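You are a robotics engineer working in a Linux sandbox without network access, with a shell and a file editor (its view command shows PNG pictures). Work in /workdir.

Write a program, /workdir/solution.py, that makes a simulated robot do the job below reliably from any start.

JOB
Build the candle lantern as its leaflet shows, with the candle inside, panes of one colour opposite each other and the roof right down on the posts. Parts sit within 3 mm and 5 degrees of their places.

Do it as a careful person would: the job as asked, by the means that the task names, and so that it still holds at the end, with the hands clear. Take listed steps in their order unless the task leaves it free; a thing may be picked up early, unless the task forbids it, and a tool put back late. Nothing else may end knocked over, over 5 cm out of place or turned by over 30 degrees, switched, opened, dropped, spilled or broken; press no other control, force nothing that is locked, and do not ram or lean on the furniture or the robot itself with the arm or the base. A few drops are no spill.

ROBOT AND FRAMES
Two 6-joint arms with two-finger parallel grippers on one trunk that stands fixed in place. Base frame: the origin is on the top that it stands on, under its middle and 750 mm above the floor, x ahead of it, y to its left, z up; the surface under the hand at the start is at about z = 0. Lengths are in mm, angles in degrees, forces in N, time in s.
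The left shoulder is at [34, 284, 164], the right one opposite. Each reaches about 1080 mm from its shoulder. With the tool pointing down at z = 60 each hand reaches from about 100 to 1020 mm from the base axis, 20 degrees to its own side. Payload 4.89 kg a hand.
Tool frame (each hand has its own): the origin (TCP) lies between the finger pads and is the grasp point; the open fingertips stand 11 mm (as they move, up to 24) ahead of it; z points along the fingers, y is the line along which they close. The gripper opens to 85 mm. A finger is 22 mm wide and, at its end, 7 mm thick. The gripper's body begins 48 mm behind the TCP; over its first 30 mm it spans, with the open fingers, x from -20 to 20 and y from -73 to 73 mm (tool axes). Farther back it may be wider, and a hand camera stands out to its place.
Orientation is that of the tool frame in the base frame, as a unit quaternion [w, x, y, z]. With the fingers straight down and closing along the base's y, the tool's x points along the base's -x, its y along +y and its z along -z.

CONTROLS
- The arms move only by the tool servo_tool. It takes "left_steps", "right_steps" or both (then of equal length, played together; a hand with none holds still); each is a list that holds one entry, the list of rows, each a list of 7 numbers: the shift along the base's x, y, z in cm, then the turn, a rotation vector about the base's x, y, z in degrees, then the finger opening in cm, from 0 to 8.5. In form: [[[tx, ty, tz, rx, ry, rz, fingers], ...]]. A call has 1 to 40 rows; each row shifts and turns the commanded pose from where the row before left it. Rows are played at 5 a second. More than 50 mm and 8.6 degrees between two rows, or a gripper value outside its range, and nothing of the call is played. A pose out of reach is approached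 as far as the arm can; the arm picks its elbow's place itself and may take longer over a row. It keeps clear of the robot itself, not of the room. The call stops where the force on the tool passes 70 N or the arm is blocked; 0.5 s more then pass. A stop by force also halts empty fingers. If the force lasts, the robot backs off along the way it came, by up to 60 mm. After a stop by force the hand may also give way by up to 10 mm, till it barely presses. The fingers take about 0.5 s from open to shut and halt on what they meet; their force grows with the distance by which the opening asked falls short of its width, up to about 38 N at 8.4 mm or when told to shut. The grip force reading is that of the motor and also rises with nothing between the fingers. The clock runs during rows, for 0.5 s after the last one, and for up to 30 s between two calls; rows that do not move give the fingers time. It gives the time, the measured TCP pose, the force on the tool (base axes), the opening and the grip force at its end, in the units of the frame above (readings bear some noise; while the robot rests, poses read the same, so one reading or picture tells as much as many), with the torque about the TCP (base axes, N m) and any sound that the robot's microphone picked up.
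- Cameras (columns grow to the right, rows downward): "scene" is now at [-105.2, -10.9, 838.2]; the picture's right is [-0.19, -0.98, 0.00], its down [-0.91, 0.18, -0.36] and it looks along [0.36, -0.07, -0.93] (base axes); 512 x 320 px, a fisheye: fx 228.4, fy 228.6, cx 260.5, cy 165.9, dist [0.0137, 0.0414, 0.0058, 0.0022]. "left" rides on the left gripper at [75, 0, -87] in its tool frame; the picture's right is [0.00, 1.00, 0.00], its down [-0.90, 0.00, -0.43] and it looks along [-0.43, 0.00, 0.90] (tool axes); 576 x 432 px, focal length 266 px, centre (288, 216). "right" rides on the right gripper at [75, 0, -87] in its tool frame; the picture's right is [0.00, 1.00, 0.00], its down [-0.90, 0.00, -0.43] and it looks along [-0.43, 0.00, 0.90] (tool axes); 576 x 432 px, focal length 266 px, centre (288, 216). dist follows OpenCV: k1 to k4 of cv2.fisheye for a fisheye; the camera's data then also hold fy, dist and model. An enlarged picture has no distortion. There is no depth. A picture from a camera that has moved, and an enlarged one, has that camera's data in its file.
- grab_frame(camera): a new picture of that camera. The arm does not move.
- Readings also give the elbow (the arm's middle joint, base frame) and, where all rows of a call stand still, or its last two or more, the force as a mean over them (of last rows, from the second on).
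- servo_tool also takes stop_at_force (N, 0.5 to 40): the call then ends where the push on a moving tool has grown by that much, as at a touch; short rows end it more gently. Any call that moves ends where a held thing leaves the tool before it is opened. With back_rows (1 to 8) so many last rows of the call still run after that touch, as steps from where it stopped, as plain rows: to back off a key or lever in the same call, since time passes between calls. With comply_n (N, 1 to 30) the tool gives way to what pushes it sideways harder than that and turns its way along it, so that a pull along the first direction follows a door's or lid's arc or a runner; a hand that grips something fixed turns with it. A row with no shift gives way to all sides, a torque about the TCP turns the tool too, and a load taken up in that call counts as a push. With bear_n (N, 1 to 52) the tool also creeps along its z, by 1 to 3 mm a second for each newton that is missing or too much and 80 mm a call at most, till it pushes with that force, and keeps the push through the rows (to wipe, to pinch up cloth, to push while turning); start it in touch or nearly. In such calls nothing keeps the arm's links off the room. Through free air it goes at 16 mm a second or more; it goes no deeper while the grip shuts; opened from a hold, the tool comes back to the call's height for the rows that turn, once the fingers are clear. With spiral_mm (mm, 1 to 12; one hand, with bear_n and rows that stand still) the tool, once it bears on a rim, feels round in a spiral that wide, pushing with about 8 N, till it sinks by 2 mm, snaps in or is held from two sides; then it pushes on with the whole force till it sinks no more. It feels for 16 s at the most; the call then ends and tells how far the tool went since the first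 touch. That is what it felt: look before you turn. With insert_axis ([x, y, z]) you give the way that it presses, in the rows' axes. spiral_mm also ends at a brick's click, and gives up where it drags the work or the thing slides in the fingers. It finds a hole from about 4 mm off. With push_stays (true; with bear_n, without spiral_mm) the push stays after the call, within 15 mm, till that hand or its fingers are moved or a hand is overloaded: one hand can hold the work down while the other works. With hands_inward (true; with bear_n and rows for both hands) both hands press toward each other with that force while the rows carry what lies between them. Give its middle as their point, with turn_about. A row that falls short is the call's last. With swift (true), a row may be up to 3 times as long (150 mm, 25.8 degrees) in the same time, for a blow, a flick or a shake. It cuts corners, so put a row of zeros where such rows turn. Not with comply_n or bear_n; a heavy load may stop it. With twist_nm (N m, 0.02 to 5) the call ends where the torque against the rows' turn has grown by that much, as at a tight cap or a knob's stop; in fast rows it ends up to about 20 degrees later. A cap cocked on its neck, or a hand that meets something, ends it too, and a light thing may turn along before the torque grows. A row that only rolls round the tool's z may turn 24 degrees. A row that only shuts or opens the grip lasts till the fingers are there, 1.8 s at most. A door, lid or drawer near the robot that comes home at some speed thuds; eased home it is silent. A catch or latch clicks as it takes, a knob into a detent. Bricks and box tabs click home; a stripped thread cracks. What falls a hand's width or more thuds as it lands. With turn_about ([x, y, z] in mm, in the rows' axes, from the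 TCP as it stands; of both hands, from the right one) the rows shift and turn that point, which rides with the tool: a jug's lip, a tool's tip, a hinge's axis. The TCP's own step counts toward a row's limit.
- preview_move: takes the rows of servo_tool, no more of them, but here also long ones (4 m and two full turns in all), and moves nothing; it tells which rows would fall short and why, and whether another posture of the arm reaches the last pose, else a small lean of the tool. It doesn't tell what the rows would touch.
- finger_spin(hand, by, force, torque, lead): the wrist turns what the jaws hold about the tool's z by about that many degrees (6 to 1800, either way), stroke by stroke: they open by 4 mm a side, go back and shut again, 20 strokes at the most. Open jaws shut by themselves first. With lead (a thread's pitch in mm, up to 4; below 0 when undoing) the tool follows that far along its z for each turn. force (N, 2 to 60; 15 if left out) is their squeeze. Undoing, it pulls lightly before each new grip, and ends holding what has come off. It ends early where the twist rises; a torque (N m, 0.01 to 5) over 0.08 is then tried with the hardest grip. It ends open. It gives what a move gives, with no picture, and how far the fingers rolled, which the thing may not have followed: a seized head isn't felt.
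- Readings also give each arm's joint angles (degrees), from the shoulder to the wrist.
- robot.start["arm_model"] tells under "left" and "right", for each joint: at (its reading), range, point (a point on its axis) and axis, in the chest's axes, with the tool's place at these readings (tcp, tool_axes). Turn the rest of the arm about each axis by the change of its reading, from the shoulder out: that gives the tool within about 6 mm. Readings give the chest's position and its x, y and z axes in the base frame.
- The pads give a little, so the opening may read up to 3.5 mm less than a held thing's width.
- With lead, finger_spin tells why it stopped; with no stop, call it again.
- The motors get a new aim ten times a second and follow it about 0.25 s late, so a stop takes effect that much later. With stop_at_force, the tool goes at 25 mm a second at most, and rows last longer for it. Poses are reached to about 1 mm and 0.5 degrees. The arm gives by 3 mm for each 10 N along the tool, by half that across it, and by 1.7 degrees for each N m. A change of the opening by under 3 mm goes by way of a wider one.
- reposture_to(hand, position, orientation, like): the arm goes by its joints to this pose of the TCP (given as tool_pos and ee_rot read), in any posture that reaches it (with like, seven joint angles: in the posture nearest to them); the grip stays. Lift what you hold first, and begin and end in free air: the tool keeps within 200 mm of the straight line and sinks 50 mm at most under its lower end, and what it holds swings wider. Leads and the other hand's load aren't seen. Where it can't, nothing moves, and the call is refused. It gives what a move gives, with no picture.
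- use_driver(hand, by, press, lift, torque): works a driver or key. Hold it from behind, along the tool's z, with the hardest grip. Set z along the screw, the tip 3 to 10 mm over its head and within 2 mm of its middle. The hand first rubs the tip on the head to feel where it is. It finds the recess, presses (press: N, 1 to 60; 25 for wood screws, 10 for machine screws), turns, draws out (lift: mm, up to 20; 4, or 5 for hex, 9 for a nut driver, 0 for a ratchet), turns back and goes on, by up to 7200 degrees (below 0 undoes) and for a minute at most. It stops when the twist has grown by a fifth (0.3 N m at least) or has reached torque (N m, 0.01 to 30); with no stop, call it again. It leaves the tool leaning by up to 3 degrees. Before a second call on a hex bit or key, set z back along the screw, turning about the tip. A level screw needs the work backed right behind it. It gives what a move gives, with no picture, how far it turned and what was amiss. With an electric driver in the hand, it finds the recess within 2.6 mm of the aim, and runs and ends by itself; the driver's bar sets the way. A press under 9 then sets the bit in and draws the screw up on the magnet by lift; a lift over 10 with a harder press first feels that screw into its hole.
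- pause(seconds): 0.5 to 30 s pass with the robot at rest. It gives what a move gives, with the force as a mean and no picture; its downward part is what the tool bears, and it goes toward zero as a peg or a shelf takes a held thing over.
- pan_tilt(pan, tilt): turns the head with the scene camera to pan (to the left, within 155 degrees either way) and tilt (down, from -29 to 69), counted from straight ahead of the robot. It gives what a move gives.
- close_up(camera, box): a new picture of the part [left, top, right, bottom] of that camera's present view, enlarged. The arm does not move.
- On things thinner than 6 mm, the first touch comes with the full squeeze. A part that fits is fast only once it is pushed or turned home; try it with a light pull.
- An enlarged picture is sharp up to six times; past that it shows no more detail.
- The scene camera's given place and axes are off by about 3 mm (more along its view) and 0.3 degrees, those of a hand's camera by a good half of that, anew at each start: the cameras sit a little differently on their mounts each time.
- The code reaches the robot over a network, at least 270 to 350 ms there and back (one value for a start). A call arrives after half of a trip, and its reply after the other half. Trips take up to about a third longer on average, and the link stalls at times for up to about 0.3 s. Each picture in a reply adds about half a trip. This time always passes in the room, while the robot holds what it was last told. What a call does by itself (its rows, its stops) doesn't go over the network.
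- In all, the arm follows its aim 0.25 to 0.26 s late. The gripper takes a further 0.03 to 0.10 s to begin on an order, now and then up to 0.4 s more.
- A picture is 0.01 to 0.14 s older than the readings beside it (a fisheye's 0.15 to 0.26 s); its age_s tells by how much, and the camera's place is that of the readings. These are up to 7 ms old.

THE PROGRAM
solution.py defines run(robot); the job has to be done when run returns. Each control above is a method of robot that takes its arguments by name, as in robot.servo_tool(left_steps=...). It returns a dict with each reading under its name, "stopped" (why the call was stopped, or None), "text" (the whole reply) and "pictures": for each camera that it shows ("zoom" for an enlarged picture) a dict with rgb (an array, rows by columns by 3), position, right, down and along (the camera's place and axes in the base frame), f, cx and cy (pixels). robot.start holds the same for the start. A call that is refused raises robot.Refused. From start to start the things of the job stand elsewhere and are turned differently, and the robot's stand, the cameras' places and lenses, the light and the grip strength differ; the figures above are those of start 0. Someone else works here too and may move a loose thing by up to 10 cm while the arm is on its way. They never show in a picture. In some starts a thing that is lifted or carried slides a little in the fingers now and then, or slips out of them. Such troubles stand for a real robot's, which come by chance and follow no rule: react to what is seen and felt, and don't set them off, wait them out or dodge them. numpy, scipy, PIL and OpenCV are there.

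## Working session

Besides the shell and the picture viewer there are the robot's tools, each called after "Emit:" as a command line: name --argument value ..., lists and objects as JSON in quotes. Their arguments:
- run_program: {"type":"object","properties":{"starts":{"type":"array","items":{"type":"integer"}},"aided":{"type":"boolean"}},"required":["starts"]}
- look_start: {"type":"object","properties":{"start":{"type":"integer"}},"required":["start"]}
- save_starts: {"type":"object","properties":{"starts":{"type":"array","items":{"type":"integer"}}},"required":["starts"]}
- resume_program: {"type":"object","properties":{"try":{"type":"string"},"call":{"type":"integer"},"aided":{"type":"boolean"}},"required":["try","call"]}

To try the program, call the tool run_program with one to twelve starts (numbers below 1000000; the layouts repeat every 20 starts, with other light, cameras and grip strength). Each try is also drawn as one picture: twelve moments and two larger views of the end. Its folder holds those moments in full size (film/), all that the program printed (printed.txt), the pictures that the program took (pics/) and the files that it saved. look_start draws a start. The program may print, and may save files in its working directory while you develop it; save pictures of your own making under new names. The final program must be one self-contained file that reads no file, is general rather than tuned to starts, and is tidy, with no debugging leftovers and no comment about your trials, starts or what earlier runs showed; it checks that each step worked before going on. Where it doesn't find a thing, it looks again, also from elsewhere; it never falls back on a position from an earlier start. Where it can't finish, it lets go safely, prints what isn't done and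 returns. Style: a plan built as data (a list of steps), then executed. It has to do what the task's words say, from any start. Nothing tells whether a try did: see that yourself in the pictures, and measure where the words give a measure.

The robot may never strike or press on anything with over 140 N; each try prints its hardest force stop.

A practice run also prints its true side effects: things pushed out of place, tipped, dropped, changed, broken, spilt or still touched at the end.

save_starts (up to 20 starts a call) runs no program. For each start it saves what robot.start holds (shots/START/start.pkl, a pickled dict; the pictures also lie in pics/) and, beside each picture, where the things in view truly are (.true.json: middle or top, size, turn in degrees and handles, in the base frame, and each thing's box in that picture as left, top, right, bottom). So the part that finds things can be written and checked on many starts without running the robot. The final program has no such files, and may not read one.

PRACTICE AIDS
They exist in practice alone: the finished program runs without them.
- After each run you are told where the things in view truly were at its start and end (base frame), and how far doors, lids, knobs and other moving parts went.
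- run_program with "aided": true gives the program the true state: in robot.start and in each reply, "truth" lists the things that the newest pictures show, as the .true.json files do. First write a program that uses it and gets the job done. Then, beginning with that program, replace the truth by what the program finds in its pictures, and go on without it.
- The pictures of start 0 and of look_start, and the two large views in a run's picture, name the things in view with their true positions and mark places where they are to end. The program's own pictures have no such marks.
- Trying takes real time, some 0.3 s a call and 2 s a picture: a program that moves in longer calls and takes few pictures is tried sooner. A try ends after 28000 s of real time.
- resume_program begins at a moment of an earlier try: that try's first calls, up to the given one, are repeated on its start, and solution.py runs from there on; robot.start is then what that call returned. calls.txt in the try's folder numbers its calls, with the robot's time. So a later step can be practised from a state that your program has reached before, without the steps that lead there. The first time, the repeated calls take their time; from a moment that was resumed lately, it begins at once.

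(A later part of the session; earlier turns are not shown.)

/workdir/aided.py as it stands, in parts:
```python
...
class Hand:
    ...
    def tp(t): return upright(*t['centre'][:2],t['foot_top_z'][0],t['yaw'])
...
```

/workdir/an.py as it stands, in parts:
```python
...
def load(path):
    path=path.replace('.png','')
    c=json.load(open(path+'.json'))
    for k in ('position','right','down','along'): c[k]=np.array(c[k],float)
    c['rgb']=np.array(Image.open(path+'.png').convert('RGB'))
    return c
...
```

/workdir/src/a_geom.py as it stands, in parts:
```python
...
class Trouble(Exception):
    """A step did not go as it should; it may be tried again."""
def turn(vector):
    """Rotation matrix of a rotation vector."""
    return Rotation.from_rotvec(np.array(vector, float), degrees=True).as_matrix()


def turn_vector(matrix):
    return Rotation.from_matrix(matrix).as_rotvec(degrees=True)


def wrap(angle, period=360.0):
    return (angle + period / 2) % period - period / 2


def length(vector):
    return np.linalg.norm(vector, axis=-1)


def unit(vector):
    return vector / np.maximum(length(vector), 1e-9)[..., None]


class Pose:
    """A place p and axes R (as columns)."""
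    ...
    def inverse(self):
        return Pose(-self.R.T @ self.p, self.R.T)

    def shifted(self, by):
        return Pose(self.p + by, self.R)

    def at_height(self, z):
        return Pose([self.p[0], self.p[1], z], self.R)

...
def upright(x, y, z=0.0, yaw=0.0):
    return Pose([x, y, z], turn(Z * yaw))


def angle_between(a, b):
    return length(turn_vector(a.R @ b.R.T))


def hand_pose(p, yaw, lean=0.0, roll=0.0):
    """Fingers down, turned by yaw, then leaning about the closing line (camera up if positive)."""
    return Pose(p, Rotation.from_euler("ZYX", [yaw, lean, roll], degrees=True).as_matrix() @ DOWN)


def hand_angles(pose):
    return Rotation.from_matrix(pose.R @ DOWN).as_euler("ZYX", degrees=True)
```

```bash
cd /workdir && cat > src/b_kit.py <<'EOF'

# ---------------------------------------------------------------- the kit


@dataclass(eq=False)
class Kind:
    """A sort of thing. Its origin is the middle of its foot."""
    name: str
    size: tuple
    symmetry: int               # it looks the same after a turn by this angle
    grip_height: float = 0      # of the grasp point above the foot
    width: float = 0            # between the fingers
    opening: float = 0          # of the fingers round it
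    depth: float = 0            # how far it travels inside its seat


BASE = Kind("base", (116, 116, 28), 90)
BLOCK = Kind("post block", (104, 104, 28), 90)
RACK = Kind("pane rack", (92, 192, 26), 180)
CANDLE = Kind("candle", (40, 40, 50), 30, grip_height=38, width=40, opening=62, depth=5)
POST = Kind("post", (18, 18, 119), 90, grip_height=100, width=18, opening=36, depth=19)
PANE = Kind("pane", (70, 3, 96), 180, grip_height=84, width=3, opening=20, depth=100)
ROOF = Kind("roof", (107, 107, 64), 90, grip_height=65, width=26, opening=50, depth=8)

QUARTERS = [upright(0, 0, 0, yaw) for yaw in (0, 90, 180, 270)]
BLOCK_SOCKETS = [quarter * upright(30, 30, 9) for quarter in QUARTERS]
RACK_SLOTS = [upright(0, y, 8) for y in (-72, -24, 24, 72)]
RECESS = upright(0, 0, 23)
BASE_SOCKETS = [quarter * upright(40, 40, 9) for quarter in QUARTERS]
GROOVES = [quarter * upright(0, 40, 28) for quarter in QUARTERS]
POST_TOPS = upright(0, 0, 120)


@dataclass(eq=False)
class Thing:
    kind: Kind
    place: Pose                 # in the axes of what carries it
    on: object = None           # another thing or an arm; None for the table
    colour: str = ""

    @property
    def pose(self):
        return self.on.pose * self.place if self.on else self.place

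    @property
    def middle(self):
        return self.pose(Z * self.kind.size[2] / 2)

    def distance(self, points):
        """From the box round the thing."""
        beyond = np.abs((points - self.middle) @ self.pose.R) - np.array(self.kind.size) / 2
        return length(np.maximum(beyond, 0)) + np.minimum(beyond.max(-1), 0)

    def balls(self):
        """Rows of x, y, z and radius, in its own axes, that about fill the thing."""
        size = np.array(self.kind.size, float)
        radius = max(10, size.min() / 2)
        lines = [np.linspace(-half, half, 1 + int(np.ceil(half / radius)))
                 for half in np.maximum(size / 2 - radius * 0.7, 0)]
        return np.array([[x, y, z + size[2] / 2, radius] for x, y, z in itertools.product(*lines)])

EOF
cat > src/d_arm.py <<'EOF'

# ---------------------------------------------------------------- the arms

UPPER_ARM, FOREARM, WRIST_OFFSET, WRIST_LINK, HAND_LENGTH = 425, 392, 134, 100, 242
WIDE_OPEN = 85.0
# Balls along each link (count, radius): column, shoulder, upper arm, elbow, forearm, three wrist links.
LINKS = [(3, 66), (3, 60), (8, 50), (4, 60), (10, 42), (4, 42), (4, 42), (5, 42)]
LINK_OF_BALL = np.repeat(np.arange(len(LINKS)), [count for count, _ in LINKS])
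SHOULDER, UPPER, FORE, WRIST, HAND = 1, 2, 4, 6, 8


def hand_balls(opening):
    """Rows of x, y, z and radius in the tool's axes: fingers, body and camera."""
    half, tip = opening / 2, 24 - 13 * (opening / WIDE_OPEN) ** 2
    finger = [(x, half + 4 + k, tip - 5 - 14 * k, 5 + k) for k in range(3) for x in (-6, 6)]
    finger += [(0, half + 18, tip - 48, 13), (0, half / 2 + 40, -55, 15), (0, 48, -76, 19), (0, 18, -72, 24)]
    mirrored = [(x, -y, z, radius) for x, y, z, radius in finger]
    return np.array(finger + mirrored + [(80, 0, -98, 30), (48, 0, -108, 24)], float)


class Arm:
    """One arm: its readings, where its links are for a pose of the tool, and its moves."""

    def __init__(self, robot, name):
        self.robot, self.name = robot, name
        self.side = 1 if name == "left" else -1
        self.foot = np.add(robot.start["chest position"], robot.start["arm_model"][name]["point"][0])
        self.read(robot.start)
        self.aim, self.opening = self.pose, WIDE_OPEN
        self.mount, self.calibrated = CAMERA_MOUNT, False

    def read(self, reply):
        w, *xyz = reply[f"{self.name}_ee_rot"]
        self.pose = Pose(reply[f"{self.name}_tool_pos"], Rotation.from_quat([*xyz, w]).as_matrix())
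        self.force = np.array(reply.get(f"{self.name}_mean force", reply[f"{self.name}_force"]))
        self.width = reply[f"{self.name}_grip_width"]

    def bearing(self, wrist):
        """Heading (radians) and reach of the arm with its wrist at this offset from the foot."""
        reach = np.sqrt(np.maximum(wrist[..., 0] ** 2 + wrist[..., 1] ** 2 - WRIST_OFFSET ** 2, 1))
        return np.arctan2(wrist[..., 1], wrist[..., 0]) + self.side * np.arctan2(WRIST_OFFSET, reach), reach

    def balls(self, poses, carried):
        """Centres (pose, ball, 3), radii and links of balls that cover the arm, and which poses it can take."""
        p, R = np.array([pose.p for pose in poses]), np.array([pose.R for pose in poses])
        along = R[:, :, 2]
        wrist = p - HAND_LENGTH * along - self.foot
        heading, reach = self.bearing(wrist)
        ahead = np.stack([np.cos(heading), np.sin(heading), 0 * heading], -1)
        inward = -self.side * np.cross(Z, ahead)
        link = unit(np.cross(along, np.cross(Z, ahead)))
        end = wrist - WRIST_LINK * link - WRIST_OFFSET * inward
        span = length(end)
        pitch = np.arctan2(end[:, 2], (end * ahead).sum(-1)) + np.arccos(
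            np.clip((UPPER_ARM ** 2 + span ** 2 - FOREARM ** 2) / (2 * UPPER_ARM * span), -1, 1))
        elbow = UPPER_ARM * (np.cos(pitch)[:, None] * ahead + np.sin(pitch)[:, None] * Z)
        possible = ((reach > 50) & (span > 130) & (span < 800) & (np.abs(heading) < 2.8)
                    & ((R[:, :, 0] * link).sum(-1) < 0.96) & (np.abs((along * inward).sum(-1)) < 0.9))
        ends = [(0 * end - 100 * Z, 0 * end + 15 * Z), (60 * inward, 150 * inward),
                (138 * inward + elbow * 0.14, 138 * inward + elbow), (elbow + 147 * inward, elbow + 15 * inward),
                (elbow + 7 * inward, end + 7 * inward), (end + 7 * inward, end + WRIST_OFFSET * inward),
                (wrist - 115 * link, wrist + 10 * link), (wrist - 15 * along, wrist + 135 * along)]
        links = [self.foot + np.linspace(a, b, count, axis=1) for (a, b), (count, _) in zip(ends, LINKS)]
        centres = np.concatenate(links + [p[:, None] + carried[:, :3] @ R.transpose(0, 2, 1)], 1)
        radii = np.append([LINKS[k][1] for k in LINK_OF_BALL], carried[:, 3])
        return centres, radii, np.append(LINK_OF_BALL, [HAND] * len(carried)), possible

    def stance(self, pose):
        """Heading, reach, height, and the hand's yaw (from the heading), lean and roll."""
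        heading, reach = self.bearing(pose(-HAND_LENGTH * Z) - self.foot)
        yaw, lean, roll = hand_angles(pose)
        return np.array([np.degrees(heading), reach, pose.p[2], wrap(yaw - np.degrees(heading)), lean, roll])

    def pose_in(self, stance):
        heading, reach, height, yaw, lean, roll = stance
        wrist = upright(*self.foot, heading)([reach, -self.side * WRIST_OFFSET, 0])
        pose = hand_pose(wrist, heading + yaw, lean, roll)
        return Pose(pose(HAND_LENGTH * Z), pose.R).at_height(height)

    def path(self, start, way, step=40.0, swing=7.5):
        """Poses through the way: straight over short stretches, else swinging round the foot."""
        poses = []
        for goal in way:
            first, last = self.stance(start), self.stance(goal)
            straight = length((goal.p - start.p)[:2]) < 80

            def between(share):
                pose = self.pose_in(first + share * (last - first))
                return Pose(start.p + share * (goal.p - start.p), pose.R) if straight else pose

            samples = [between(share) for share in np.linspace(0, 1, 7)]
            need = max(max(length(b.p - a.p) / step, angle_between(a, b) / swing)
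                       for a, b in zip(samples, samples[1:]))
            count = max(1, int(np.ceil(6 * need)))
            poses += [between(k / count) for k in range(1, count)] + [goal]
            start = goal
        return poses

    def rows(self, poses):
        return [[float(value) for value in (*(b.p - a.p) / 10, *turn_vector(b.R @ a.R.T), self.opening / 10)]
                for a, b in zip([self.aim] + poses, poses)]

    def move(self, *way, step=40.0, rest=0, touch=None):
        """Goes the way. With touch (N) it tells whether it got through; any other stop is trouble."""
        poses = self.path(self.aim, way, step)
        poses += [poses[-1] if poses else self.aim] * rest
        options = {"stop_at_force": touch} if touch else {}
        for first in range(0, len(poses), 40):
            stretch = poses[first:first + 40]
            reply = self.robot.servo_tool(**{f"{self.name}_steps": [self.rows(stretch)]}, **options)
            self.read(reply)
            self.aim = stretch[-1]
            if reply["stopped"] or length(self.pose.p - self.aim.p) > 15:
                self.aim = self.pose
                if touch and "force" in (reply["stopped"] or ""):
                    return False
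                raise Trouble(f"the {self.name} arm stopped short: {reply['stopped'] or 'out of reach'}")
        return True

    def settle(self, goal, step=40.0):
        """Goes to the goal and makes up for what the readings still lack."""
        self.move(goal, step=step, rest=3)
        for _ in range(2):
            if length((self.pose.p - goal.p)[:2]) < 0.6 and abs(self.pose.p[2] - goal.p[2]) < 1.2:
                break
            self.aim = Pose(self.pose.p, goal.R)
            self.move(goal, rest=2)

    def set_fingers(self, opening):
        self.opening = opening
        self.move(rest=3)

EOF
cat > src/e_room.py <<'EOF'

# ---------------------------------------------------------------- room to move

CLUTTER_HEIGHT = 140        # whatever else is on the table may be this high
TRUNK = [Thing(Kind("trunk", (150, 70, 125), 180), upright(5, 0)),
         Thing(Kind("mast", (130, 70, 900), 180), upright(-50, 0))]
# Places for an idle arm: heading towards the other arm, reach, height.
RESTS = [(0, 400, 400), (-12, 400, 400), (-35, 400, 400), (0, 380, 620), (20, 380, 620), (40, 380, 620),
         (55, 330, 660)]


def least_gap(centres, radii, other_centres, other_radii):
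    gaps = length(centres[:, :, None] - other_centres[:, None]) - radii[:, None] - other_radii
    return gaps.min((1, 2))


class Room:
    """What is known to be free, and ways through it."""

    def __init__(self, robot):
        self.robot = robot
        self.arms = [Arm(robot, "left"), Arm(robot, "right")]
        self.things = []
        taken = [arm.balls([arm.pose], hand_balls(arm.opening))[:2] for arm in self.arms]
        self.front = max((centres[..., 0] + radii).max() for centres, radii in taken) + 20
        self.sides = [min(self.arms[1].foot[1] - 120, (taken[1][0][..., 1] - taken[1][1]).min() - 15),
                      max(self.arms[0].foot[1] + 120, (taken[0][0][..., 1] + taken[0][1]).max() + 15)]

    def other(self, arm):
        return self.arms[arm is self.arms[0]]

    def rests(self, arm):
        return [arm.pose_in([-arm.side * heading, reach, height, 0, 0, 0]) for heading, reach, height in RESTS]

    def carried(self, arm):
        """Balls of the hand as it is now, with what it holds."""
        held = [thing for thing in self.things if thing.on is arm]
        return self.hand_with(held[0], held[0].place) if held else hand_balls(arm.opening)

    @staticmethod
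    def hand_with(thing, place):
        balls = thing.balls()
        return np.vstack([hand_balls(thing.kind.width), np.column_stack([place(balls[:, :3]), balls[:, 3]])])

    def gaps(self, arm, poses, carried, floor=CLUTTER_HEIGHT, ignore=None):
        """For each pose the least spare room (mm) to walls, table, trunk, things and the arm itself."""
        centres, radii, link, possible = arm.balls(poses, carried)
        front = max([self.front] + [thing.pose.p[0] + 150 for thing in self.things if not thing.on])
        x, y, z = np.moveaxis(centres, -1, 0)
        gaps = [front - x, y - self.sides[0] - 8, self.sides[1] - y - 8,
                z - np.select([link <= UPPER, link <= WRIST], [-100, CLUTTER_HEIGHT], floor)]
        gaps += [part.distance(centres) - 8 for part in TRUNK]
        gaps += [thing.distance(centres) - np.where((link > SHOULDER) & (radii > 20), 8, 1)
                 for thing in self.things if thing is not ignore and not isinstance(thing.on, Arm)]
        gap = (np.min(gaps, 0) - radii).min(1)
        for near, far in ((link <= UPPER, link >= WRIST), (link == FORE, link == HAND)):
            gap = np.minimum(gap, least_gap(centres[:, near], radii[near], centres[:, far], radii[far]) - 8)
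        return np.where(possible, gap, -100)

    def gaps_between(self, arm, poses, carried, other_pose):
        other = self.other(arm)
        return least_gap(*arm.balls(poses, carried)[:2], *other.balls([other_pose], self.carried(other))[:2]) - 15

    def route(self, arm, start, goal, carried, other_pose, ignore=None):
        """A clear way from start to goal, or None."""
        def gaps(poses):
            return np.minimum(self.gaps(arm, poses, carried, ignore=ignore),
                              self.gaps_between(arm, poses, carried, other_pose))

        at_start, at_goal = gaps([start, goal])
        if at_goal < 0:
            return None
        first, last = arm.stance(start), arm.stance(goal)
        top = max(first[2], last[2])
        ways = [[]] + [[start.at_height(z), goal.at_height(z)] for z in (top, top + 60)]
        ways += [[arm.pose_in([ends[0], reach, max(top, 280) + rise, *(first[3:] + last[3:]) / 2]) for ends in pair]
                 for rise in (0, 150) for reach in (450, 380, 520)
                 for pair in ([(first + last) / 2], [first], [last], [first, last])]
        for way in ways:
            if gaps(arm.path(start, way + [goal])).min() >= min(at_start - 1, 0):
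                return way + [goal]
        return None

    def accepted(self, arm, way, other_way=()):
        """Whether the robot itself finds the way in reach, after the other arm has gone its own."""
        other = self.other(arm)
        before = other.path(other.aim, other_way, 200, 40) or [other.aim]
        after = arm.path(arm.aim, way, 200, 40)
        rows = {f"{other.name}_steps": [other.rows(before + before[-1:] * len(after))],
                f"{arm.name}_steps": [arm.rows([arm.aim] * len(before) + after)]}
        try:
            return "every row is in reach" in self.robot.preview_move(**rows)["text"]
        except self.robot.Refused:
            return False

    def travel(self, arm, goal, rest=0):
        way = self.route(arm, arm.aim, goal, self.carried(arm), self.other(arm).aim)
        if way is None:
            raise Trouble(f"no clear way for the {arm.name} arm")
        arm.move(*way, rest=rest)

    def make_way(self, arm, rest):
        """Sends the other arm to its rest; this one steps aside first if it has to."""
        other = self.other(arm)
        if rest is other.aim:
            return
        for aside in [arm.aim] + self.rests(arm):
            if self.route(other, other.aim, rest, self.carried(other), aside) and (
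                    aside is arm.aim or self.route(arm, arm.aim, aside, self.carried(arm), other.aim)):
                if aside is not arm.aim:
                    self.travel(arm, aside)
                return self.travel(other, rest)
        raise Trouble(f"the {other.name} arm cannot make way")

    def choose(self, options, ignore=None):
        """The cheapest option that has room, with a rest for the other arm.

        An option is (cost, arm, legs, note); a leg is (poses, carried balls, floor), and the arm
        must be able to travel from the end of each leg to the start of the next."""
        ranked = []
        for cost, arm, legs, note in sorted(options, key=lambda option: option[0]):
            if len(ranked) >= 6 and cost > ranked[5][0]:
                break
            gap = min(self.gaps(arm, *leg, ignore=ignore).min() for leg in legs)
            if gap < 0:
                continue
            for rank, rest in enumerate([self.other(arm).aim] + self.rests(self.other(arm))):
                if (all(self.gaps_between(arm, poses, carried, rest).min() >= 0 for poses, carried, _ in legs)
                        and (rank == 0 or self.gaps(self.other(arm), [rest], self.carried(self.other(arm)))[0] >= 0)
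                        and all(self.route(arm, a[0][-1], b[0][0], b[1], rest, ignore)
                                for a, b in zip(legs, legs[1:]))):
                    ranked.append((cost + 3 * rank, arm, legs, note, rest))
                    ranked.sort(key=lambda option: option[0])
                    break
        for _, arm, legs, note, rest in ranked:
            if self.accepted(arm, [pose for poses, _, _ in legs for pose in poses], [rest]):
                return arm, note, rest
        return None

EOF
cat > src/c_stub.py <<'EOF'
CAMERA_MOUNT = Pose([75, 0, -88], turn(-25.47 * Y) @ turn(90 * Z))
EOF
python3 - <<'EOF'
exec(open('/workdir/src/a_geom.py').read());exec(open('/workdir/src/c_stub.py').read())
print(CAMERA_MOUNT.R.T)
EOF
grep -h "STOP\|stopped" runs/*/printed.txt | sort | uniq | head
```

```text
[[ 2.00464218e-16  1.00000000e+00  9.54877167e-17]
 [-9.02810576e-01  2.22044605e-16 -4.30038445e-01]
 [-4.30038445e-01  0.00000000e+00  9.02810576e-01]]
   STOP left stopped in row 6 (left hand): the force on the tool changed by as much as was asked; the commanded pose now lies on the  [263.8 -59.  127. ] [-1.2  0.4  0.4]
   STOP right stopped in row 13 (right hand): the arm was blocked (forearm on something outside); the commanded pose is now the measur [ 202.7 -144.7  286.6] [ 0.2 -0.3 -0.3]
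   STOP right stopped in row 16 (right hand): the arm was blocked (forearm on something outside); the commanded pose is now the measur [ 196.  -306.7  286.6] [-0.8 -0.3  0. ]
   STOP right stopped in row 2 (right hand): the arm was blocked (forearm on something outside); the commanded pose is now the measure [ 195.3 -307.2  277.7] [0.2 0.2 0.4]
   STOP right stopped in row 2 (right hand): the arm was blocked; the commanded pose is now the measured one [ 202.  -143.8  267. ] [ 0.   0.1 -0.8]
   STOP right stopped in row 4 (right hand): the arm was blocked (forearm on something outside); the commanded pose is now the measure [ 195.  -307.7  267.9] [-0.1  0.7  0.9]
   STOP right stopped in row 6 (right hand): the force on the tool changed by as much as was asked; the commanded pose now lies on the [312.4 -34.2  63.7] [ 0.6 -0.2 -0.3]
dict_keys(['stopped', 'text', 't', 'left_tool_pos', 'left_ee_rot', 'left_force', 'left_torque', 'left_grip_width', 'left_grasp_force', 'left_joint angles', 'left_elbow', 'right_tool_pos', 'right_ee_rot', 'right_force', 'right_torque', 'right_grip_width', 'right_grasp_force', 'right_joint angles', 'right_elbow', "left joints allow a turn about the tool's z of", 'chest position', 'chest axes', 'head pan, tilt', 'truth', 'pictures'])
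dict_keys(['stopped', 'text', 'taken', 'truth', 'pictures'])
left -> [297.3  99.  110. ] got [297.2  97.5 119.1] dR [ 0.12  0.34 -0.03] F [0.8, 0.4, 1.3] T [0.06, -0.06, 0.05] w 18.1 37.6 t 64.3 stopped in row 7 (left hand): the force on the tool changed by as much as was asked; the commanded pose now lies on the row's line, as far along as the tool got [] 4.3s
```

```bash
cd /workdir && python3 - <<'EOF'
import re
s=open('src/d_arm.py').read()
old=s[s.index("            self.read(reply)\n            self.aim = stretch[-1]"):s.index("        return True\n\n    def settle")]
new='''            self.read(reply)
            if touch and "as much as was asked" in (reply["stopped"] or ""):
                played = self.path(self.aim, stretch, 0.5)
                self.aim = min(played, key=lambda pose: length(pose.p - self.pose.p))
                return False
            self.aim = stretch[-1]
            if reply["stopped"] or length(self.pose.p - self.aim.p) > 15:
                self.aim = self.pose
                raise Trouble(f"the {self.name} arm stopped short: {reply['stopped'] or 'out of reach'}")
'''
s=s.replace(old,new); open('src/d_arm.py','w').write(s)
EOF
cat > transfer_dev.py <<'EOF'

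LOOK_HEIGHT = 185


@dataclass
class Transfer:
    part: Thing
    grip: Pose      # the tool in the part's axes
    seat: Pose      # the part in the base's axes


def carry_height(grip, kind, seat_height):
    return max(CLUTTER_HEIGHT + 12, seat_height + kind.depth + 24) + grip.p[2]


def plan_transfer(room, base, parts, seats):
    options = []
    for part in parts:
        kind = part.kind
        opened = hand_balls(kind.opening)
        turns = [upright(0, 0, 0, yaw) for yaw in range(0, 360, kind.symmetry)]
        for arm, spin, lean in itertools.product(room.arms, turns, (0, 10, 20, 30, -10, -20, -30)):
            grip = spin * hand_pose(Z * (kind.grip_height + abs(lean) * (0.2 if kind is ROOF else 0)), 0, lean)
            grasp = part.pose * grip
            if abs(hand_angles(grasp)[0]) > 125:
                continue
            loaded = room.hand_with(part, grip.inverse())
            pick = [([grasp.at_height(LOOK_HEIGHT), grasp.shifted(Z * 40), grasp.shifted(-3 * Z)], opened, 2)]
            if room.gaps(arm, *pick[0], ignore=part).min() < 0:
                continue
            for seat, twist in itertools.product(seats, turns):
                seated = base.pose * seat * twist * grip
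                if abs(hand_angles(seated)[0]) > 125:
                    continue
                high = carry_height(grip, kind, seat.p[2])
                legs = [([grasp.at_height(LOOK_HEIGHT), grasp.shifted(-3 * Z), grasp.at_height(high)], opened, 2),
                        ([seated.at_height(high)], loaded, CLUTTER_HEIGHT),
                        ([seated.at_height(high), seated.shifted(Z * 40), seated.shifted(-3 * Z)], opened, 2)]
                cost = abs(lean) * (1 if lean > 0 else 1.5)
                for pose in (grasp, seated):
                    stance = arm.stance(pose)
                    cost += 0.05 * abs(hand_angles(pose)[0]) + 0.03 * abs(stance[3]) + 0.05 * abs(stance[1] - 420)
                options.append((cost, arm, legs, Transfer(part, grip, seat * twist)))
    return options
EOF
cat > t4.py <<'EOF'
import pickle, json, glob, time, sys
for f in ('src/a_geom.py','src/b_kit.py','src/c_stub.py','src/d_arm.py','src/e_room.py','transfer_dev.py'): exec(open(f).read())
class Fake:
    class Refused(Exception): pass
    def __init__(s,i): s.start=pickle.load(open(f'shots/{i}/start.pkl','rb'))
    def preview_move(s,**k): return {'text':'every row is in reach'}
def truth(i):
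    d={}
    for f in glob.glob(f'shots/{i}/pics/*.true.json'):
        for t in json.load(open(f))['things']: d.setdefault(t['name'],{})[tuple(t['centre'])]=t
    return {k:list(v.values()) for k,v in d.items()}
WALL={0:-597,4:-597,8:-597,1:-645,2:-645,17:-745,16:-845}
def setup(i):
    room=Room(Fake(i)); T=truth(i); tp=lambda t: upright(*t['centre'][:2],0,t['yaw'])
    base=Thing(BASE,tp(T['lantern base'][0]))
    P=np.array([t['centre'] for t in T['lantern post']]).mean(0); block=Thing(BLOCK,upright(P[0],P[1],0,T['lantern post'][0]['yaw']))
    if 'pane block' in T: rack=Thing(RACK,tp(T['pane block'][0]))
    elif i==0: rack=Thing(RACK,upright(248.5,-295,0,-82))
    else:
        P=np.array([t['centre'] for t in T['lantern pane']]).mean(0); rack=Thing(RACK,upright(P[0],P[1],0,T['lantern pane'][0]['yaw']))
    room.things=[base,block,rack,Thing(CANDLE,tp(T['lantern candle'][0])),Thing(ROOF,tp(T['lantern roof'][0]))]
    room.things+=[Thing(POST,s,block) for s in BLOCK_SOCKETS]+[Thing(PANE,s,rack,c) for s,c in zip(RACK_SLOTS,('amber','blue','blue','amber'))]
    room.sides[0]=min(room.sides[0],WALL.get(i,-547)+5)
    return room,base
if __name__=='__main__':
  room,base=setup(0); R=room.arms[1]
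  print(room.gaps(R,[hand_pose([202.7,-144.7,286.6],-6),hand_pose([202,-143.8,267],-6)],hand_balls(40)))
  for i in map(int,sys.argv[1:]):
    room,base=setup(i); t0=time.time()
    for arm in room.arms: arm.aim=arm.pose=room.rests(arm)[0]
    out=[]
    steps=[(CANDLE,'',[RECESS])]+[(POST,'',BASE_SOCKETS)]*4+[(PANE,'amber',GROOVES[0::2])]*2+[(PANE,'blue',GROOVES[1::2])]*2+[(ROOF,'',[POST_TOPS])]
    for kind,col,seats in steps:
        parts=[t for t in room.things if t.kind is kind and t.colour==col and t.on is not base][:1]
        seats=[s for s in seats if not any(t.on is base and length(t.place.p-s.p)<5 for t in room.things)]
        r=room.choose(plan_transfer(room,base,parts,seats),ignore=parts[0])
        if r is None: out.append(f'{kind.name}:NONE{np.round(parts[0].pose.p[:2])}'); parts[0].on=base; parts[0].place=seats[0]; continue
        arm,tr,rest=r; o=room.other(arm); o.aim=o.pose=rest
        out.append(f'{kind.name[:2]}:{arm.name[0]}{hand_angles(tr.grip)[1]:.0f}/{-o.side*o.stance(rest)[0]:.0f}')
        tr.part.on=base; tr.part.place=tr.seat; arm.aim=arm.pose=room.rests(arm)[0]
    print(i,' '.join(out),f'front {room.front:.0f} {time.time()-t0:.0f}s',flush=True)
EOF
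timeout 550 python3 t4.py $(seq 0 19)
```

```text
[-12.0577468  -12.03786152]
0 ca:l0/0 po:l0/0 po:l0/0 po:r0/-0 po:l0/0 pa:r10/-0 pa:r0/-0 pa:r0/-0 pa:r0/-0 ro:r0/-0 front 638 12s
1 ca:r30/-0 po:l0/0 po:l0/0 po:l0/0 po:l0/0 pane:NONE[ 192. -382.] pa:r0/-0 pa:r0/-0 pa:r0/-0 ro:l0/0 front 589 31s
2 ca:r0/-0 po:l0/0 po:l0/0 po:r0/-0 po:r0/-0 pa:r0/-0 pa:r0/-0 pa:r0/-0 pa:r0/-0 ro:r0/-0 front 629 7s
3 ca:l10/20 po:l0/20 po:l10/20 po:l10/20 po:r0/-0 pa:l0/20 pa:r0/-0 pa:l0/0 pa:r10/-0 ro:r-10/-0 front 606 12s
4 ca:r0/-0 po:l0/0 po:l0/0 po:l0/0 po:r0/-0 pa:r0/-0 pa:r0/-0 pa:r0/-0 pa:r0/-0 ro:r0/-0 front 667 8s
5 ca:l0/0 po:l0/0 po:l0/0 po:l0/0 po:l0/0 pa:r0/-0 pa:r0/-0 pa:r0/-0 pa:r0/-0 ro:r10/-0 front 600 7s
6 ca:l0/0 po:l0/0 po:l0/0 po:l0/0 po:l0/0 pa:r0/-0 pa:r0/-0 pa:r0/-0 pa:r0/-0 ro:r0/-0 front 670 7s
7 ca:l0/0 po:l0/0 po:l0/0 po:l0/0 po:l0/0 pa:r0/-0 pa:r0/-0 pa:r0/-0 pa:r0/-0 ro:r0/-0 front 604 7s
8 ca:l0/0 po:l0/0 po:l0/0 po:l0/0 po:l0/0 pa:r10/-0 pa:r0/-0 pa:r0/-0 pa:r0/-0 ro:r0/-0 front 651 5s
9 ca:r0/-0 po:l0/0 po:l0/0 po:l0/0 po:l0/0 pa:r0/-0 pa:r0/-0 pa:r0/-0 pa:r0/-0 ro:r0/-0 front 644 11s
10 ca:l30/0 po:r0/-0 po:r0/-0 po:r10/-0 po:r10/-0 pa:l0/20 pa:l0/20 pa:r0/-0 pa:r0/-0 ro:r20/-0 front 594 18s
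11 ca:l0/40 po:l0/40 po:l0/40 po:l10/40 po:l0/40 pa:l0/40 pa:r20/-0 pa:l0/0 pa:l0/-12 ro:r10/-0 front 621 21s
12 ca:l0/0 po:l0/0 po:l0/0 po:l0/0 po:l0/0 pa:r0/-0 pa:r0/-0 pa:r0/-0 pa:r0/-0 ro:r-10/-0 front 671 12s
13 ca:r0/-0 po:l0/0 po:l0/0 po:l0/0 po:l0/0 pa:r0/-0 pa:r0/-0 pa:r0/-0 pa:r0/-0 ro:r0/-0 front 687 10s
14 ca:r0/-0 po:l0/0 po:l0/0 po:l0/0 po:l0/0 pa:l0/0 pa:r0/-0 pa:r0/-0 pa:r0/-0 ro:r0/-0 front 676 9s
15 ca:r0/-0 po:l0/0 po:l0/0 po:l0/0 po:l0/0 pa:r0/-0 pa:r0/-0 pa:r0/-0 pa:r0/-0 ro:r0/-0 front 609 11s
16 ca:r0/-0 po:r0/-0 po:r0/-0 po:r0/-0 po:r0/-0 pa:r0/-0 pa:r0/-0 pa:r0/-0 pa:r0/-0 ro:r10/-0 front 630 12s
17 ca:r0/-0 po:r0/-0 po:r0/-0 po:r0/-0 po:r0/-0 pa:r10/-0 pa:r0/-0 pa:r0/-0 pa:r0/-0 ro:r0/-0 front 632 12s
18 ca:r0/-0 po:l0/0 po:l0/0 po:l0/0 po:l0/0 pa:l0/0 pa:r0/-0 pa:r0/-0 pa:r0/-0 ro:r0/-0 front 596 6s
19 ca:r0/-0 po:l0/0 po:l0/0 po:l0/0 po:l0/0 pa:r0/-0 pa:r0/-0 pa:r0/-0 pa:r0/-0 ro:r0/-0 front 706 10s
```

```bash
cd /workdir && sed -i 's/for centres, radii in taken) + 20/for centres, radii in taken)/' src/e_room.py && cat > t5.py <<'EOF'
from t4 import *
room,base=setup(1)
for arm in room.arms: arm.aim=arm.pose=room.rests(arm)[0]
part=[t for t in room.things if t.kind is PANE][0]
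print(part.pose.p)
for arm in room.arms:
  for spin in (0,180):
    for lean in (0,10,20,30,40,-10,-20,-30,-40):
        grip=upright(0,0,0,spin)*hand_pose([0,0,84],0,lean); g=part.pose*grip
        poses=[g.shifted(-3*Z),g.at_height(185),g.at_height(236)]
        o=room.other(arm)
        print(arm.name,spin,lean,np.round(arm.stance(g)),np.round(room.gaps(arm,poses,hand_balls(20),2,part)),[np.round(room.gaps_between(arm,poses,hand_balls(20),r).min()).item() for r in room.rests(o)])
print([room.gaps(room.arms[1],[r],hand_balls(85)).round().item() for r in room.rests(room.arms[1])])
EOF
python3 t5.py
```

```text
[ 191.72365055 -382.13264125    8.        ]
left 0 0 [-71. 802.  92.   4.   0.   0.] [-36. -24. -24.] [-9.0, -24.0, -76.0, -11.0, -9.0, -9.0, -9.0]
left 0 10 [-71. 843.  92.   4.  10.  -0.] [ -46.  -46. -100.] [-6.0, -12.0, -55.0, -6.0, -6.0, -6.0, -6.0]
left 0 20 [-71. 883.  92.   4.  20.   0.] [-100. -100. -100.] [-8.0, -0.0, -34.0, -0.0, -0.0, -0.0, -0.0]
left 0 30 [-71. 921.  92.   4.  30.   0.] [-100. -100. -100.] [-8.0, -15.0, -19.0, 6.0, 6.0, 6.0, 6.0]
left 0 40 [-71. 955.  92.   4.  40.  -0.] [-100. -100. -100.] [2.0, -9.0, -14.0, 9.0, 9.0, 9.0, 9.0]
left 0 -10 [-71. 760.  92.   4. -10.   0.] [-15.   7.  13.] [-11.0, -38.0, -93.0, -15.0, -11.0, -11.0, -11.0]
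left 0 -20 [-72. 720.  92.   5. -20.   0.] [-1. 29. 40.] [-15.0, -45.0, -86.0, -18.0, -9.0, -9.0, -9.0]
left 0 -30 [-72. 683.  92.   5. -30.   0.] [ 4. 41. 46.] [-20.0, -43.0, -89.0, -22.0, -6.0, -6.0, -6.0]
left 0 -40 [-72. 649.  92.   5. -40.   0.] [-1. 43. 46.] [-23.0, -40.0, -88.0, -25.0, -3.0, -3.0, -3.0]
left 180 0 [ -71.  802.   92. -176.    0.    0.] [-100. -100. -100.] [-9.0, -9.0, -61.0, -11.0, -9.0, -9.0, -9.0]
left 180 10 [ -71.  760.   92. -176.   10.   -0.] [-100. -100. -100.] [-11.0, -19.0, -63.0, -15.0, -11.0, -11.0, -11.0]
left 180 20 [ -72.  720.   92. -175.   20.    0.] [-100. -100. -100.] [-15.0, -27.0, -63.0, -18.0, -9.0, -9.0, -9.0]
left 180 30 [ -72.  683.   92. -175.   30.    0.] [-100. -100. -100.] [-20.0, -33.0, -75.0, -22.0, -6.0, -6.0, -6.0]
left 180 40 [ -72.  649.   92. -175.   40.   -0.] [-100. -100. -100.] [-23.0, -40.0, -88.0, -25.0, -3.0, -3.0, -3.0]
left 180 -10 [ -71.  843.   92. -176.  -10.    0.] [-100. -100. -100.] [-6.0, -6.0, -38.0, -6.0, -6.0, -6.0, -6.0]
left 180 -20 [ -71.  883.   92. -176.  -20.   -0.] [-100. -100. -100.] [-8.0, -0.0, -11.0, -0.0, -0.0, -0.0, -0.0]
left 180 -30 [ -71.  921.   92. -176.  -30.    0.] [-100. -100. -100.] [-8.0, -15.0, -13.0, 6.0, 6.0, 6.0, 6.0]
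left 180 -40 [ -71.  955.   92. -176.  -40.    0.] [-100. -100. -100.] [2.0, -9.0, -14.0, 9.0, 9.0, 9.0, 9.0]
right 0 0 [-62.  29.  92.  -5.   0.   0.] [-100. -100. -100.] [121.0, 135.0, 179.0, 121.0, 121.0, 147.0, 179.0]
right 0 10 [-65.  63.  92.  -2.  10.  -0.] [-103.  -91.  -82.] [134.0, 142.0, 169.0, 134.0, 139.0, 169.0, 201.0]
right 0 20 [-66. 102.  92.  -1.  20.   0.] [-75. -67. -59.] [168.0, 162.0, 175.0, 168.0, 177.0, 206.0, 208.0]
right 0 30 [-66. 140.  92.  -1.  30.   0.] [-46. -64. -29.] [212.0, 201.0, 202.0, 208.0, 220.0, 188.0, 168.0]
right 0 40 [-66. 174.  92.  -1.  40.  -0.] [-41. -62. -18.] [257.0, 238.0, 223.0, 248.0, 263.0, 164.0, 145.0]
right 0 -10 [-42.  35.  92. -25. -10.   0.] [-100. -100. -100.] [234.0, 253.0, 293.0, 234.0, 214.0, 219.0, 239.0]
right 0 -20 [-13.  70.  92. -54. -20.   0.] [-42.   4.  48.] [409.0, 412.0, 431.0, 409.0, 407.0, 309.0, 327.0]
right 0 -30 [  9. 107.  92. -76. -30.   0.] [-100.   17.   47.] [407.0, 413.0, 415.0, 407.0, 400.0, 288.0, 302.0]
right 0 -40 [ 25. 141.  92. -92. -40.   0.] [-100.   16.   17.] [402.0, 402.0, 388.0, 402.0, 392.0, 277.0, 289.0]
right 180 0 [-62.  29.  92. 175.   0.   0.] [-100. -100. -100.] [121.0, 135.0, 179.0, 121.0, 121.0, 147.0, 179.0]
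right 180 10 [-42.  35.  92. 155.  10.  -0.] [-100. -100. -100.] [234.0, 253.0, 293.0, 234.0, 214.0, 219.0, 239.0]
right 180 20 [-13.  70.  92. 126.  20.   0.] [-22.  19.  48.] [409.0, 412.0, 431.0, 409.0, 407.0, 309.0, 327.0]
right 180 30 [  9. 107.  92. 104.  30.   0.] [-100.   17.   47.] [407.0, 413.0, 415.0, 407.0, 400.0, 288.0, 302.0]
right 180 40 [ 25. 141.  92.  88.  40.  -0.] [-100.   16.   17.] [402.0, 402.0, 388.0, 402.0, 392.0, 277.0, 289.0]
right 180 -10 [-65.  63.  92. 178. -10.   0.] [-100. -100. -100.] [134.0, 142.0, 169.0, 134.0, 139.0, 169.0, 201.0]
right 180 -20 [-66. 102.  92. 179. -20.  -0.] [-100. -100. -100.] [168.0, 162.0, 175.0, 168.0, 177.0, 206.0, 208.0]
right 180 -30 [-66. 140.  92. 179. -30.   0.] [-100. -100. -100.] [212.0, 201.0, 202.0, 208.0, 220.0, 188.0, 168.0]
right 180 -40 [-66. 174.  92. 179. -40.   0.] [-100. -100. -100.] [257.0, 238.0, 223.0, 248.0, 263.0, 164.0, 145.0]
[51.0, 38.0, 4.0, 51.0, 51.0, 51.0, 51.0]
```

```bash
cd /workdir && sed -i 's/LINKS = \[(3, 66)/LINKS = [(3, 61)/' src/d_arm.py && sed -i 's/self.carried(other))\[:2\]) - 15/self.carried(other))[:2]) - 7/' src/e_room.py && sed -i 's/(0, 10, 20, 30, -10, -20, -30)/(0, 8, 16, 24, 32, -8, -16, -24, -32)/' transfer_dev.py && python3 t4.py 1 3 10 11
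cat > aided2.py <<'EOF'

import pickle
LOG=[]
WALL={0:-597,4:-597,8:-597,1:-645,2:-645,17:-745,16:-845}
BASES={0:(313,-35),1:(224,-156),2:(387,-57),4:(367,-112),8:(289,-70),16:(401,-282),17:(426,-249)}
def log(tag,h,pic,truth,room=None,**k):
    d={k:v for k,v in pic.items() if k!='rgb'}; d['png']=cv2.imencode('.png',pic['rgb'])[1]
    things=room and [(t.kind.name,t.colour,t.pose.p,t.pose.R,'arm' if isinstance(t.on,Arm) else t.on and t.on.kind.name) for t in room.things]
    LOG.append(dict(tag=tag,hand=h and h.name,tool=h and (h.pose.p,h.pose.R),width=h and h.width,pic=d,truth=truth,things=things,**k))
def view_options(arms,target,distance,yaws=(0,30,-30,60,-60,90,-90),leans=(15,5,25,35),aside=0):
    out=[]
    for arm,(i,yaw),(j,lean) in itertools.product(arms,enumerate(yaws),enumerate(leans)):
        R=hand_pose(Z*0,yaw,lean).R
        pose=Pose(target-R@(CAMERA_MOUNT(unit(np.array([aside,-0.12,1]))*distance)),R)
        out.append((i*2+j*3+0.03*abs(arm.stance(pose)[1]-420),arm,[([pose],hand_balls(85),CLUTTER_HEIGHT)],pose))
    return out
def run(robot):
    try: run2(robot)
    finally: pickle.dump(LOG,open('log.pkl','wb'))
def run2(robot):
    room=Room(robot); L,R=room.arms
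    known={}
    def shot(s,tag,P=None,mag=1,**k):
        if mag==1: r=robot.grab_frame(camera=s.name); pic=r['pictures'][s.name]
        else:
            q=(s.pose*CAMERA_MOUNT).inverse()(P); u,v=q[:2]/q[2]*265.7+[288,216]; w,h=288/mag,216/mag
            u=np.clip(u,w,576-w); v=np.clip(v,h,432-h)
            r=robot.close_up(camera=s.name,box=[int(u-w),int(v-h),int(u+w),int(v+h)]); pic=r['pictures']['zoom']
        log(tag,s,pic,r.get('truth'),room,**k)
        return r.get('truth',[])
    def learn(tr):
        for t in tr:
            lst=known.setdefault(t['name'],[])
            if t['name'] in('lantern post','lantern pane'):
                if all(np.linalg.norm(np.array(t['centre'])-u['centre'])>15 for u in lst) and len(lst)<4: lst.append(t)
            else: known[t['name']]=[t]
    learn(robot.start['truth'])
    b=known['lantern base'][0]['centre']
    for k,v in BASES.items():
        if abs(v[0]-b[0])+abs(v[1]-b[1])<4: room.sides[0]=min(room.sides[0],WALL[k]+8)
    for h in (L,R):
        shot(h,'start'); h.move(h.aim.at_height(max(h.aim.p[2],360)))
    for h in (L,R):
        room.travel(h,h.pose_in([0,300,430,0,25,0]) if 0 else hand_pose(h.foot*[1,1,0]+[290,-h.side*134,430],0,28),rest=2); learn(shot(h,'survey'))
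    robot.pan_tilt(pan=0,tilt=69)
    for box in ([150,70,290,210],[240,70,380,210],[156,50,356,250]):
        r=robot.close_up(camera='scene',box=box); log('scene',None,r['pictures']['zoom'],r['truth']); learn(r['truth'])
    def tp(t): return upright(*t['centre'][:2],t['foot_top_z'][0],t['yaw'])
    def near(tr,name,p):
        c=[t for t in tr if t['name']==name]
        return min(c,key=lambda t:np.linalg.norm(np.array(t['centre'])-p)) if c else None
    def snap(pose,old,sym):
        return upright(*pose.p,old.yaw+wrap(pose.yaw-old.yaw,sym))
    base=Thing(BASE,tp(known['lantern base'][0]))
    block=Thing(BLOCK,upright(*np.mean([t['centre'][:2] for t in known['lantern post']],0),0,known['lantern post'][0]['yaw']))
    print({k:len(v) for k,v in known.items()})
    rack=Thing(RACK,tp(known['pane block'][0]) if 'pane block' in known else upright(*np.mean([t['centre'][:2] for t in known['lantern pane']],0),0,known['lantern pane'][0]['yaw']))
    room.things=[base,block,rack,Thing(CANDLE,tp(known['lantern candle'][0])),Thing(ROOF,tp(known['lantern roof'][0]))]
    room.things+=[Thing(POST,s,block) for s in BLOCK_SOCKETS]+[Thing(PANE,s,rack,c) for s,c in zip(RACK_SLOTS,('amber','blue','blue','amber'))]
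    NAMES={BASE:'lantern base',BLOCK:'post block',RACK:'pane block',CANDLE:'lantern candle',ROOF:'lantern roof',POST:'lantern post',PANE:'lantern pane'}
    def update(tr,where):
        moved=[]
        for t in room.things:
            if t.on is None:
                u=near(tr,NAMES[t.kind],t.middle)
                if u and (length(tp(u).p-t.place.p)>1.5 or (t.kind is not CANDLE and abs(wrap(u['yaw']-t.place.yaw,t.kind.symmetry))>1.5)):
                    print('  MOVED',where,t.kind.name,np.round(t.place.p),round(t.place.yaw),u['centre'],u['yaw'],u['tilt'])
                    if length(tp(u).p-t.place.p)>8: moved.append(t)
                    t.place=snap(tp(u),t.place,t.kind.symmetry)
        return moved
    def calibrate(h):
        h.calibrated=True
        for yaws,dist,aside in (((0,15,-15),270,0),((75,60,45,90,30),270,.25),((-75,-60,-45,-90,-30),270,.25),((0,15,-15),250,-.35)):
            c=room.choose(view_options([h],base.pose(Z*28),dist,yaws,aside=aside))
            if not c: print('  no cal view',yaws); continue
            room.make_way(h,c[2]); room.travel(h,c[1],rest=3)
            update(shot(h,'cal',base.pose(Z*28),2.4),'cal')
    steps=[(CANDLE,'',[RECESS])]+[(POST,'',BASE_SOCKETS)]*4+[(PANE,'amber',GROOVES[0::2])]*2+[(PANE,'blue',GROOVES[1::2])]*2+[(ROOF,'',[POST_TOPS])]
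    for kind,col,seats in steps:
      name=NAMES[kind]
      seats=[s for s in seats if not any(t.on is base and length(t.place.p-s.p)<5 for t in room.things)]
      part=[t for t in room.things if t.kind is kind and t.colour==col and t.on is not base][0]
      h=None
      try:
        for attempt in range(4):
            c=room.choose(plan_transfer(room,base,[part],seats),ignore=part)
            if c is None: raise Trouble('no plan')
            h,tr,rest=c; g=tr.grip
            if not h.calibrated: calibrate(h); continue
            print(kind.name,h.name,np.round(hand_angles(part.pose*g)),np.round(hand_angles(base.pose*tr.seat*g)))
            room.make_way(h,rest); h.opening=85
            room.travel(h,(part.pose*g).at_height(LOOK_HEIGHT),rest=3)
            m=update(shot(h,'wide '+kind.name),'hover')
            m+=update(shot(h,'hover '+kind.name,(part.on or part).middle*.5+part.middle*.5,1.6),'hover')
            if not m: break
        h.opening=kind.opening; grasp=part.pose*g
        h.settle(grasp.shifted(Z*45))
        if update(shot(h,'near '+kind.name),'near'): raise Trouble('moved late')
        if not h.move(grasp,step=5,touch=8): print('  TOUCH on way down',h.pose.p-grasp.p)
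        h.set_fingers(0)
        part.place,part.on=h.pose.inverse()*part.pose,h
        def inhand(tag):
            t=shot(h,tag+' '+kind.name,part.pose(Z*kind.size[2]*.4),1.5 if kind is not ROOF else 1.1)
            update(t,tag)
            u=near(t,name,part.middle)
            if u is None: print('  ',tag,'not seen',h.width); return None
            d=np.array(u['centre'])-part.middle-Z*(2.5 if kind is CANDLE else 0); dd=d@h.pose.R
            dy=wrap(u['yaw']-part.pose.yaw,kind.symmetry)*(kind is not CANDLE)
            if length(dd)>2 or u['tilt']>1 or abs(dy)>2: print('   SLIDE',tag,'tool',np.round(dd,1),'world',np.round(d,1),'tilt',u['tilt'],'dyaw',round(dy),'w',h.width,u['centre'] if length(dd)>20 else '')
            return u
        if abs(h.width-kind.width)>2: print('  GRIP',h.width)
        inhand('held0')
        try:
            h.move(h.aim.shifted(Z*25),step=10)
            high=carry_height(g,kind,tr.seat.p[2])
            h.move(h.aim.at_height(high),step=30); inhand('lifted')
            seat=lambda: base.pose*tr.seat*part.place.inverse()
            room.travel(h,seat().at_height(high),rest=1); inhand('carried')
            h.settle(seat().shifted(Z*(kind.depth+15)),step=20); u=inhand('above')
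            shot(h,'target '+kind.name)
            if u is None or h.width<1.5: raise Trouble('lost')
            d=np.array(u['centre'])-part.middle-Z*(2.5 if kind is CANDLE else 0); d*=np.abs(d)>1.3
            goal=seat().shifted(-d); depth=kind.depth
            h.settle(goal.shifted(Z*(depth+3)),step=6)
            ok=h.move(goal.shifted(Z*max(depth-6,1.5)),step=1.2,touch=5)
            if ok and depth>8: ok=h.move(goal.shifted(Z*3),step=5,touch=8)
            if ok: h.move(goal.shifted(-Z*2),step=1.5,rest=3)
            print('   seat',ok,np.round(h.pose.p-goal.p,1),h.force)
            inhand('seated')
        except Trouble as e:
            print('  TROUBLE carrying',e,np.round(h.pose.p),h.width); t=shot(h,'lost0')
            robot.pause(seconds=1)
            h.opening=85; h.move(h.aim.at_height(300)); t=shot(h,'lost')+robot.grab_frame(camera='scene')['truth']
            print([(u['name'],u['centre'],u['size'],u['tilt'],u['yaw']) for u in t if u['name']==name and (u['tilt']>5 or kind in (CANDLE,ROOF))])
            part.on,part.place=base,tr.seat; continue
        h.set_fingers(kind.opening); part.on,part.place=base,tr.seat
        h.move(h.aim.shifted(Z*50),step=15); h.opening=85; h.move(h.aim.at_height(max(LOOK_HEIGHT+15,h.aim.p[2]+25)),rest=3)
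        t=shot(h,'after '+kind.name,base.pose(Z*70),1.4); update(t,'after')
        u=near(t,name,part.middle)
        if u is None or length(np.array(u['centre'])-part.middle)>3.5: print('   BAD PLACE',u and (np.round(base.pose.inverse()(u['centre']),1),u['tilt']))
      except Trouble as e:
        print('  TROUBLE',e)
        part.on,part.place=base,seats[0]
        if h: h.opening=85; h.move(h.aim.at_height(max(h.aim.p[2],220)))
    c=room.choose(view_options(room.arms,base.pose(Z*90),300,leans=(-20,-10,0)))
    if c:
        room.make_way(c[0],c[2]); room.travel(c[0],c[1],rest=2); shot(c[0],'final',base.pose(Z*90),1.5)
EOF
cat src/a_geom.py src/b_kit.py src/c_stub.py src/d_arm.py src/e_room.py transfer_dev.py aided2.py > solution.py && python3 -c "import ast;ast.parse(open('solution.py').read())"
```

```text
[-12.0577468  -12.03786152]
1 ca:l0/40 po:l0/40 po:l0/40 po:l0/40 po:l0/40 pa:l-24/40 pa:r0/-0 pa:r0/-0 pa:r0/-0 ro:l0/0 front 569 31s
3 ca:l16/-12 po:l0/-12 po:l8/-12 po:l8/-12 po:r0/-0 pa:l0/20 pa:r0/-0 pa:l0/0 pa:r8/-0 ro:r0/-0 front 586 12s
10 ca:l32/0 po:r0/-0 po:r0/-0 po:r8/-0 po:r8/-0 pa:l0/20 pa:l0/20 pa:r0/-0 pa:r0/-0 ro:r16/-0 front 574 6s
11 ca:l0/20 po:l0/20 po:l0/20 po:l8/20 po:l0/20 pa:l0/20 pa:r16/-0 pa:l0/0 pa:l0/-12 ro:r16/-0 front 601 13s
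```

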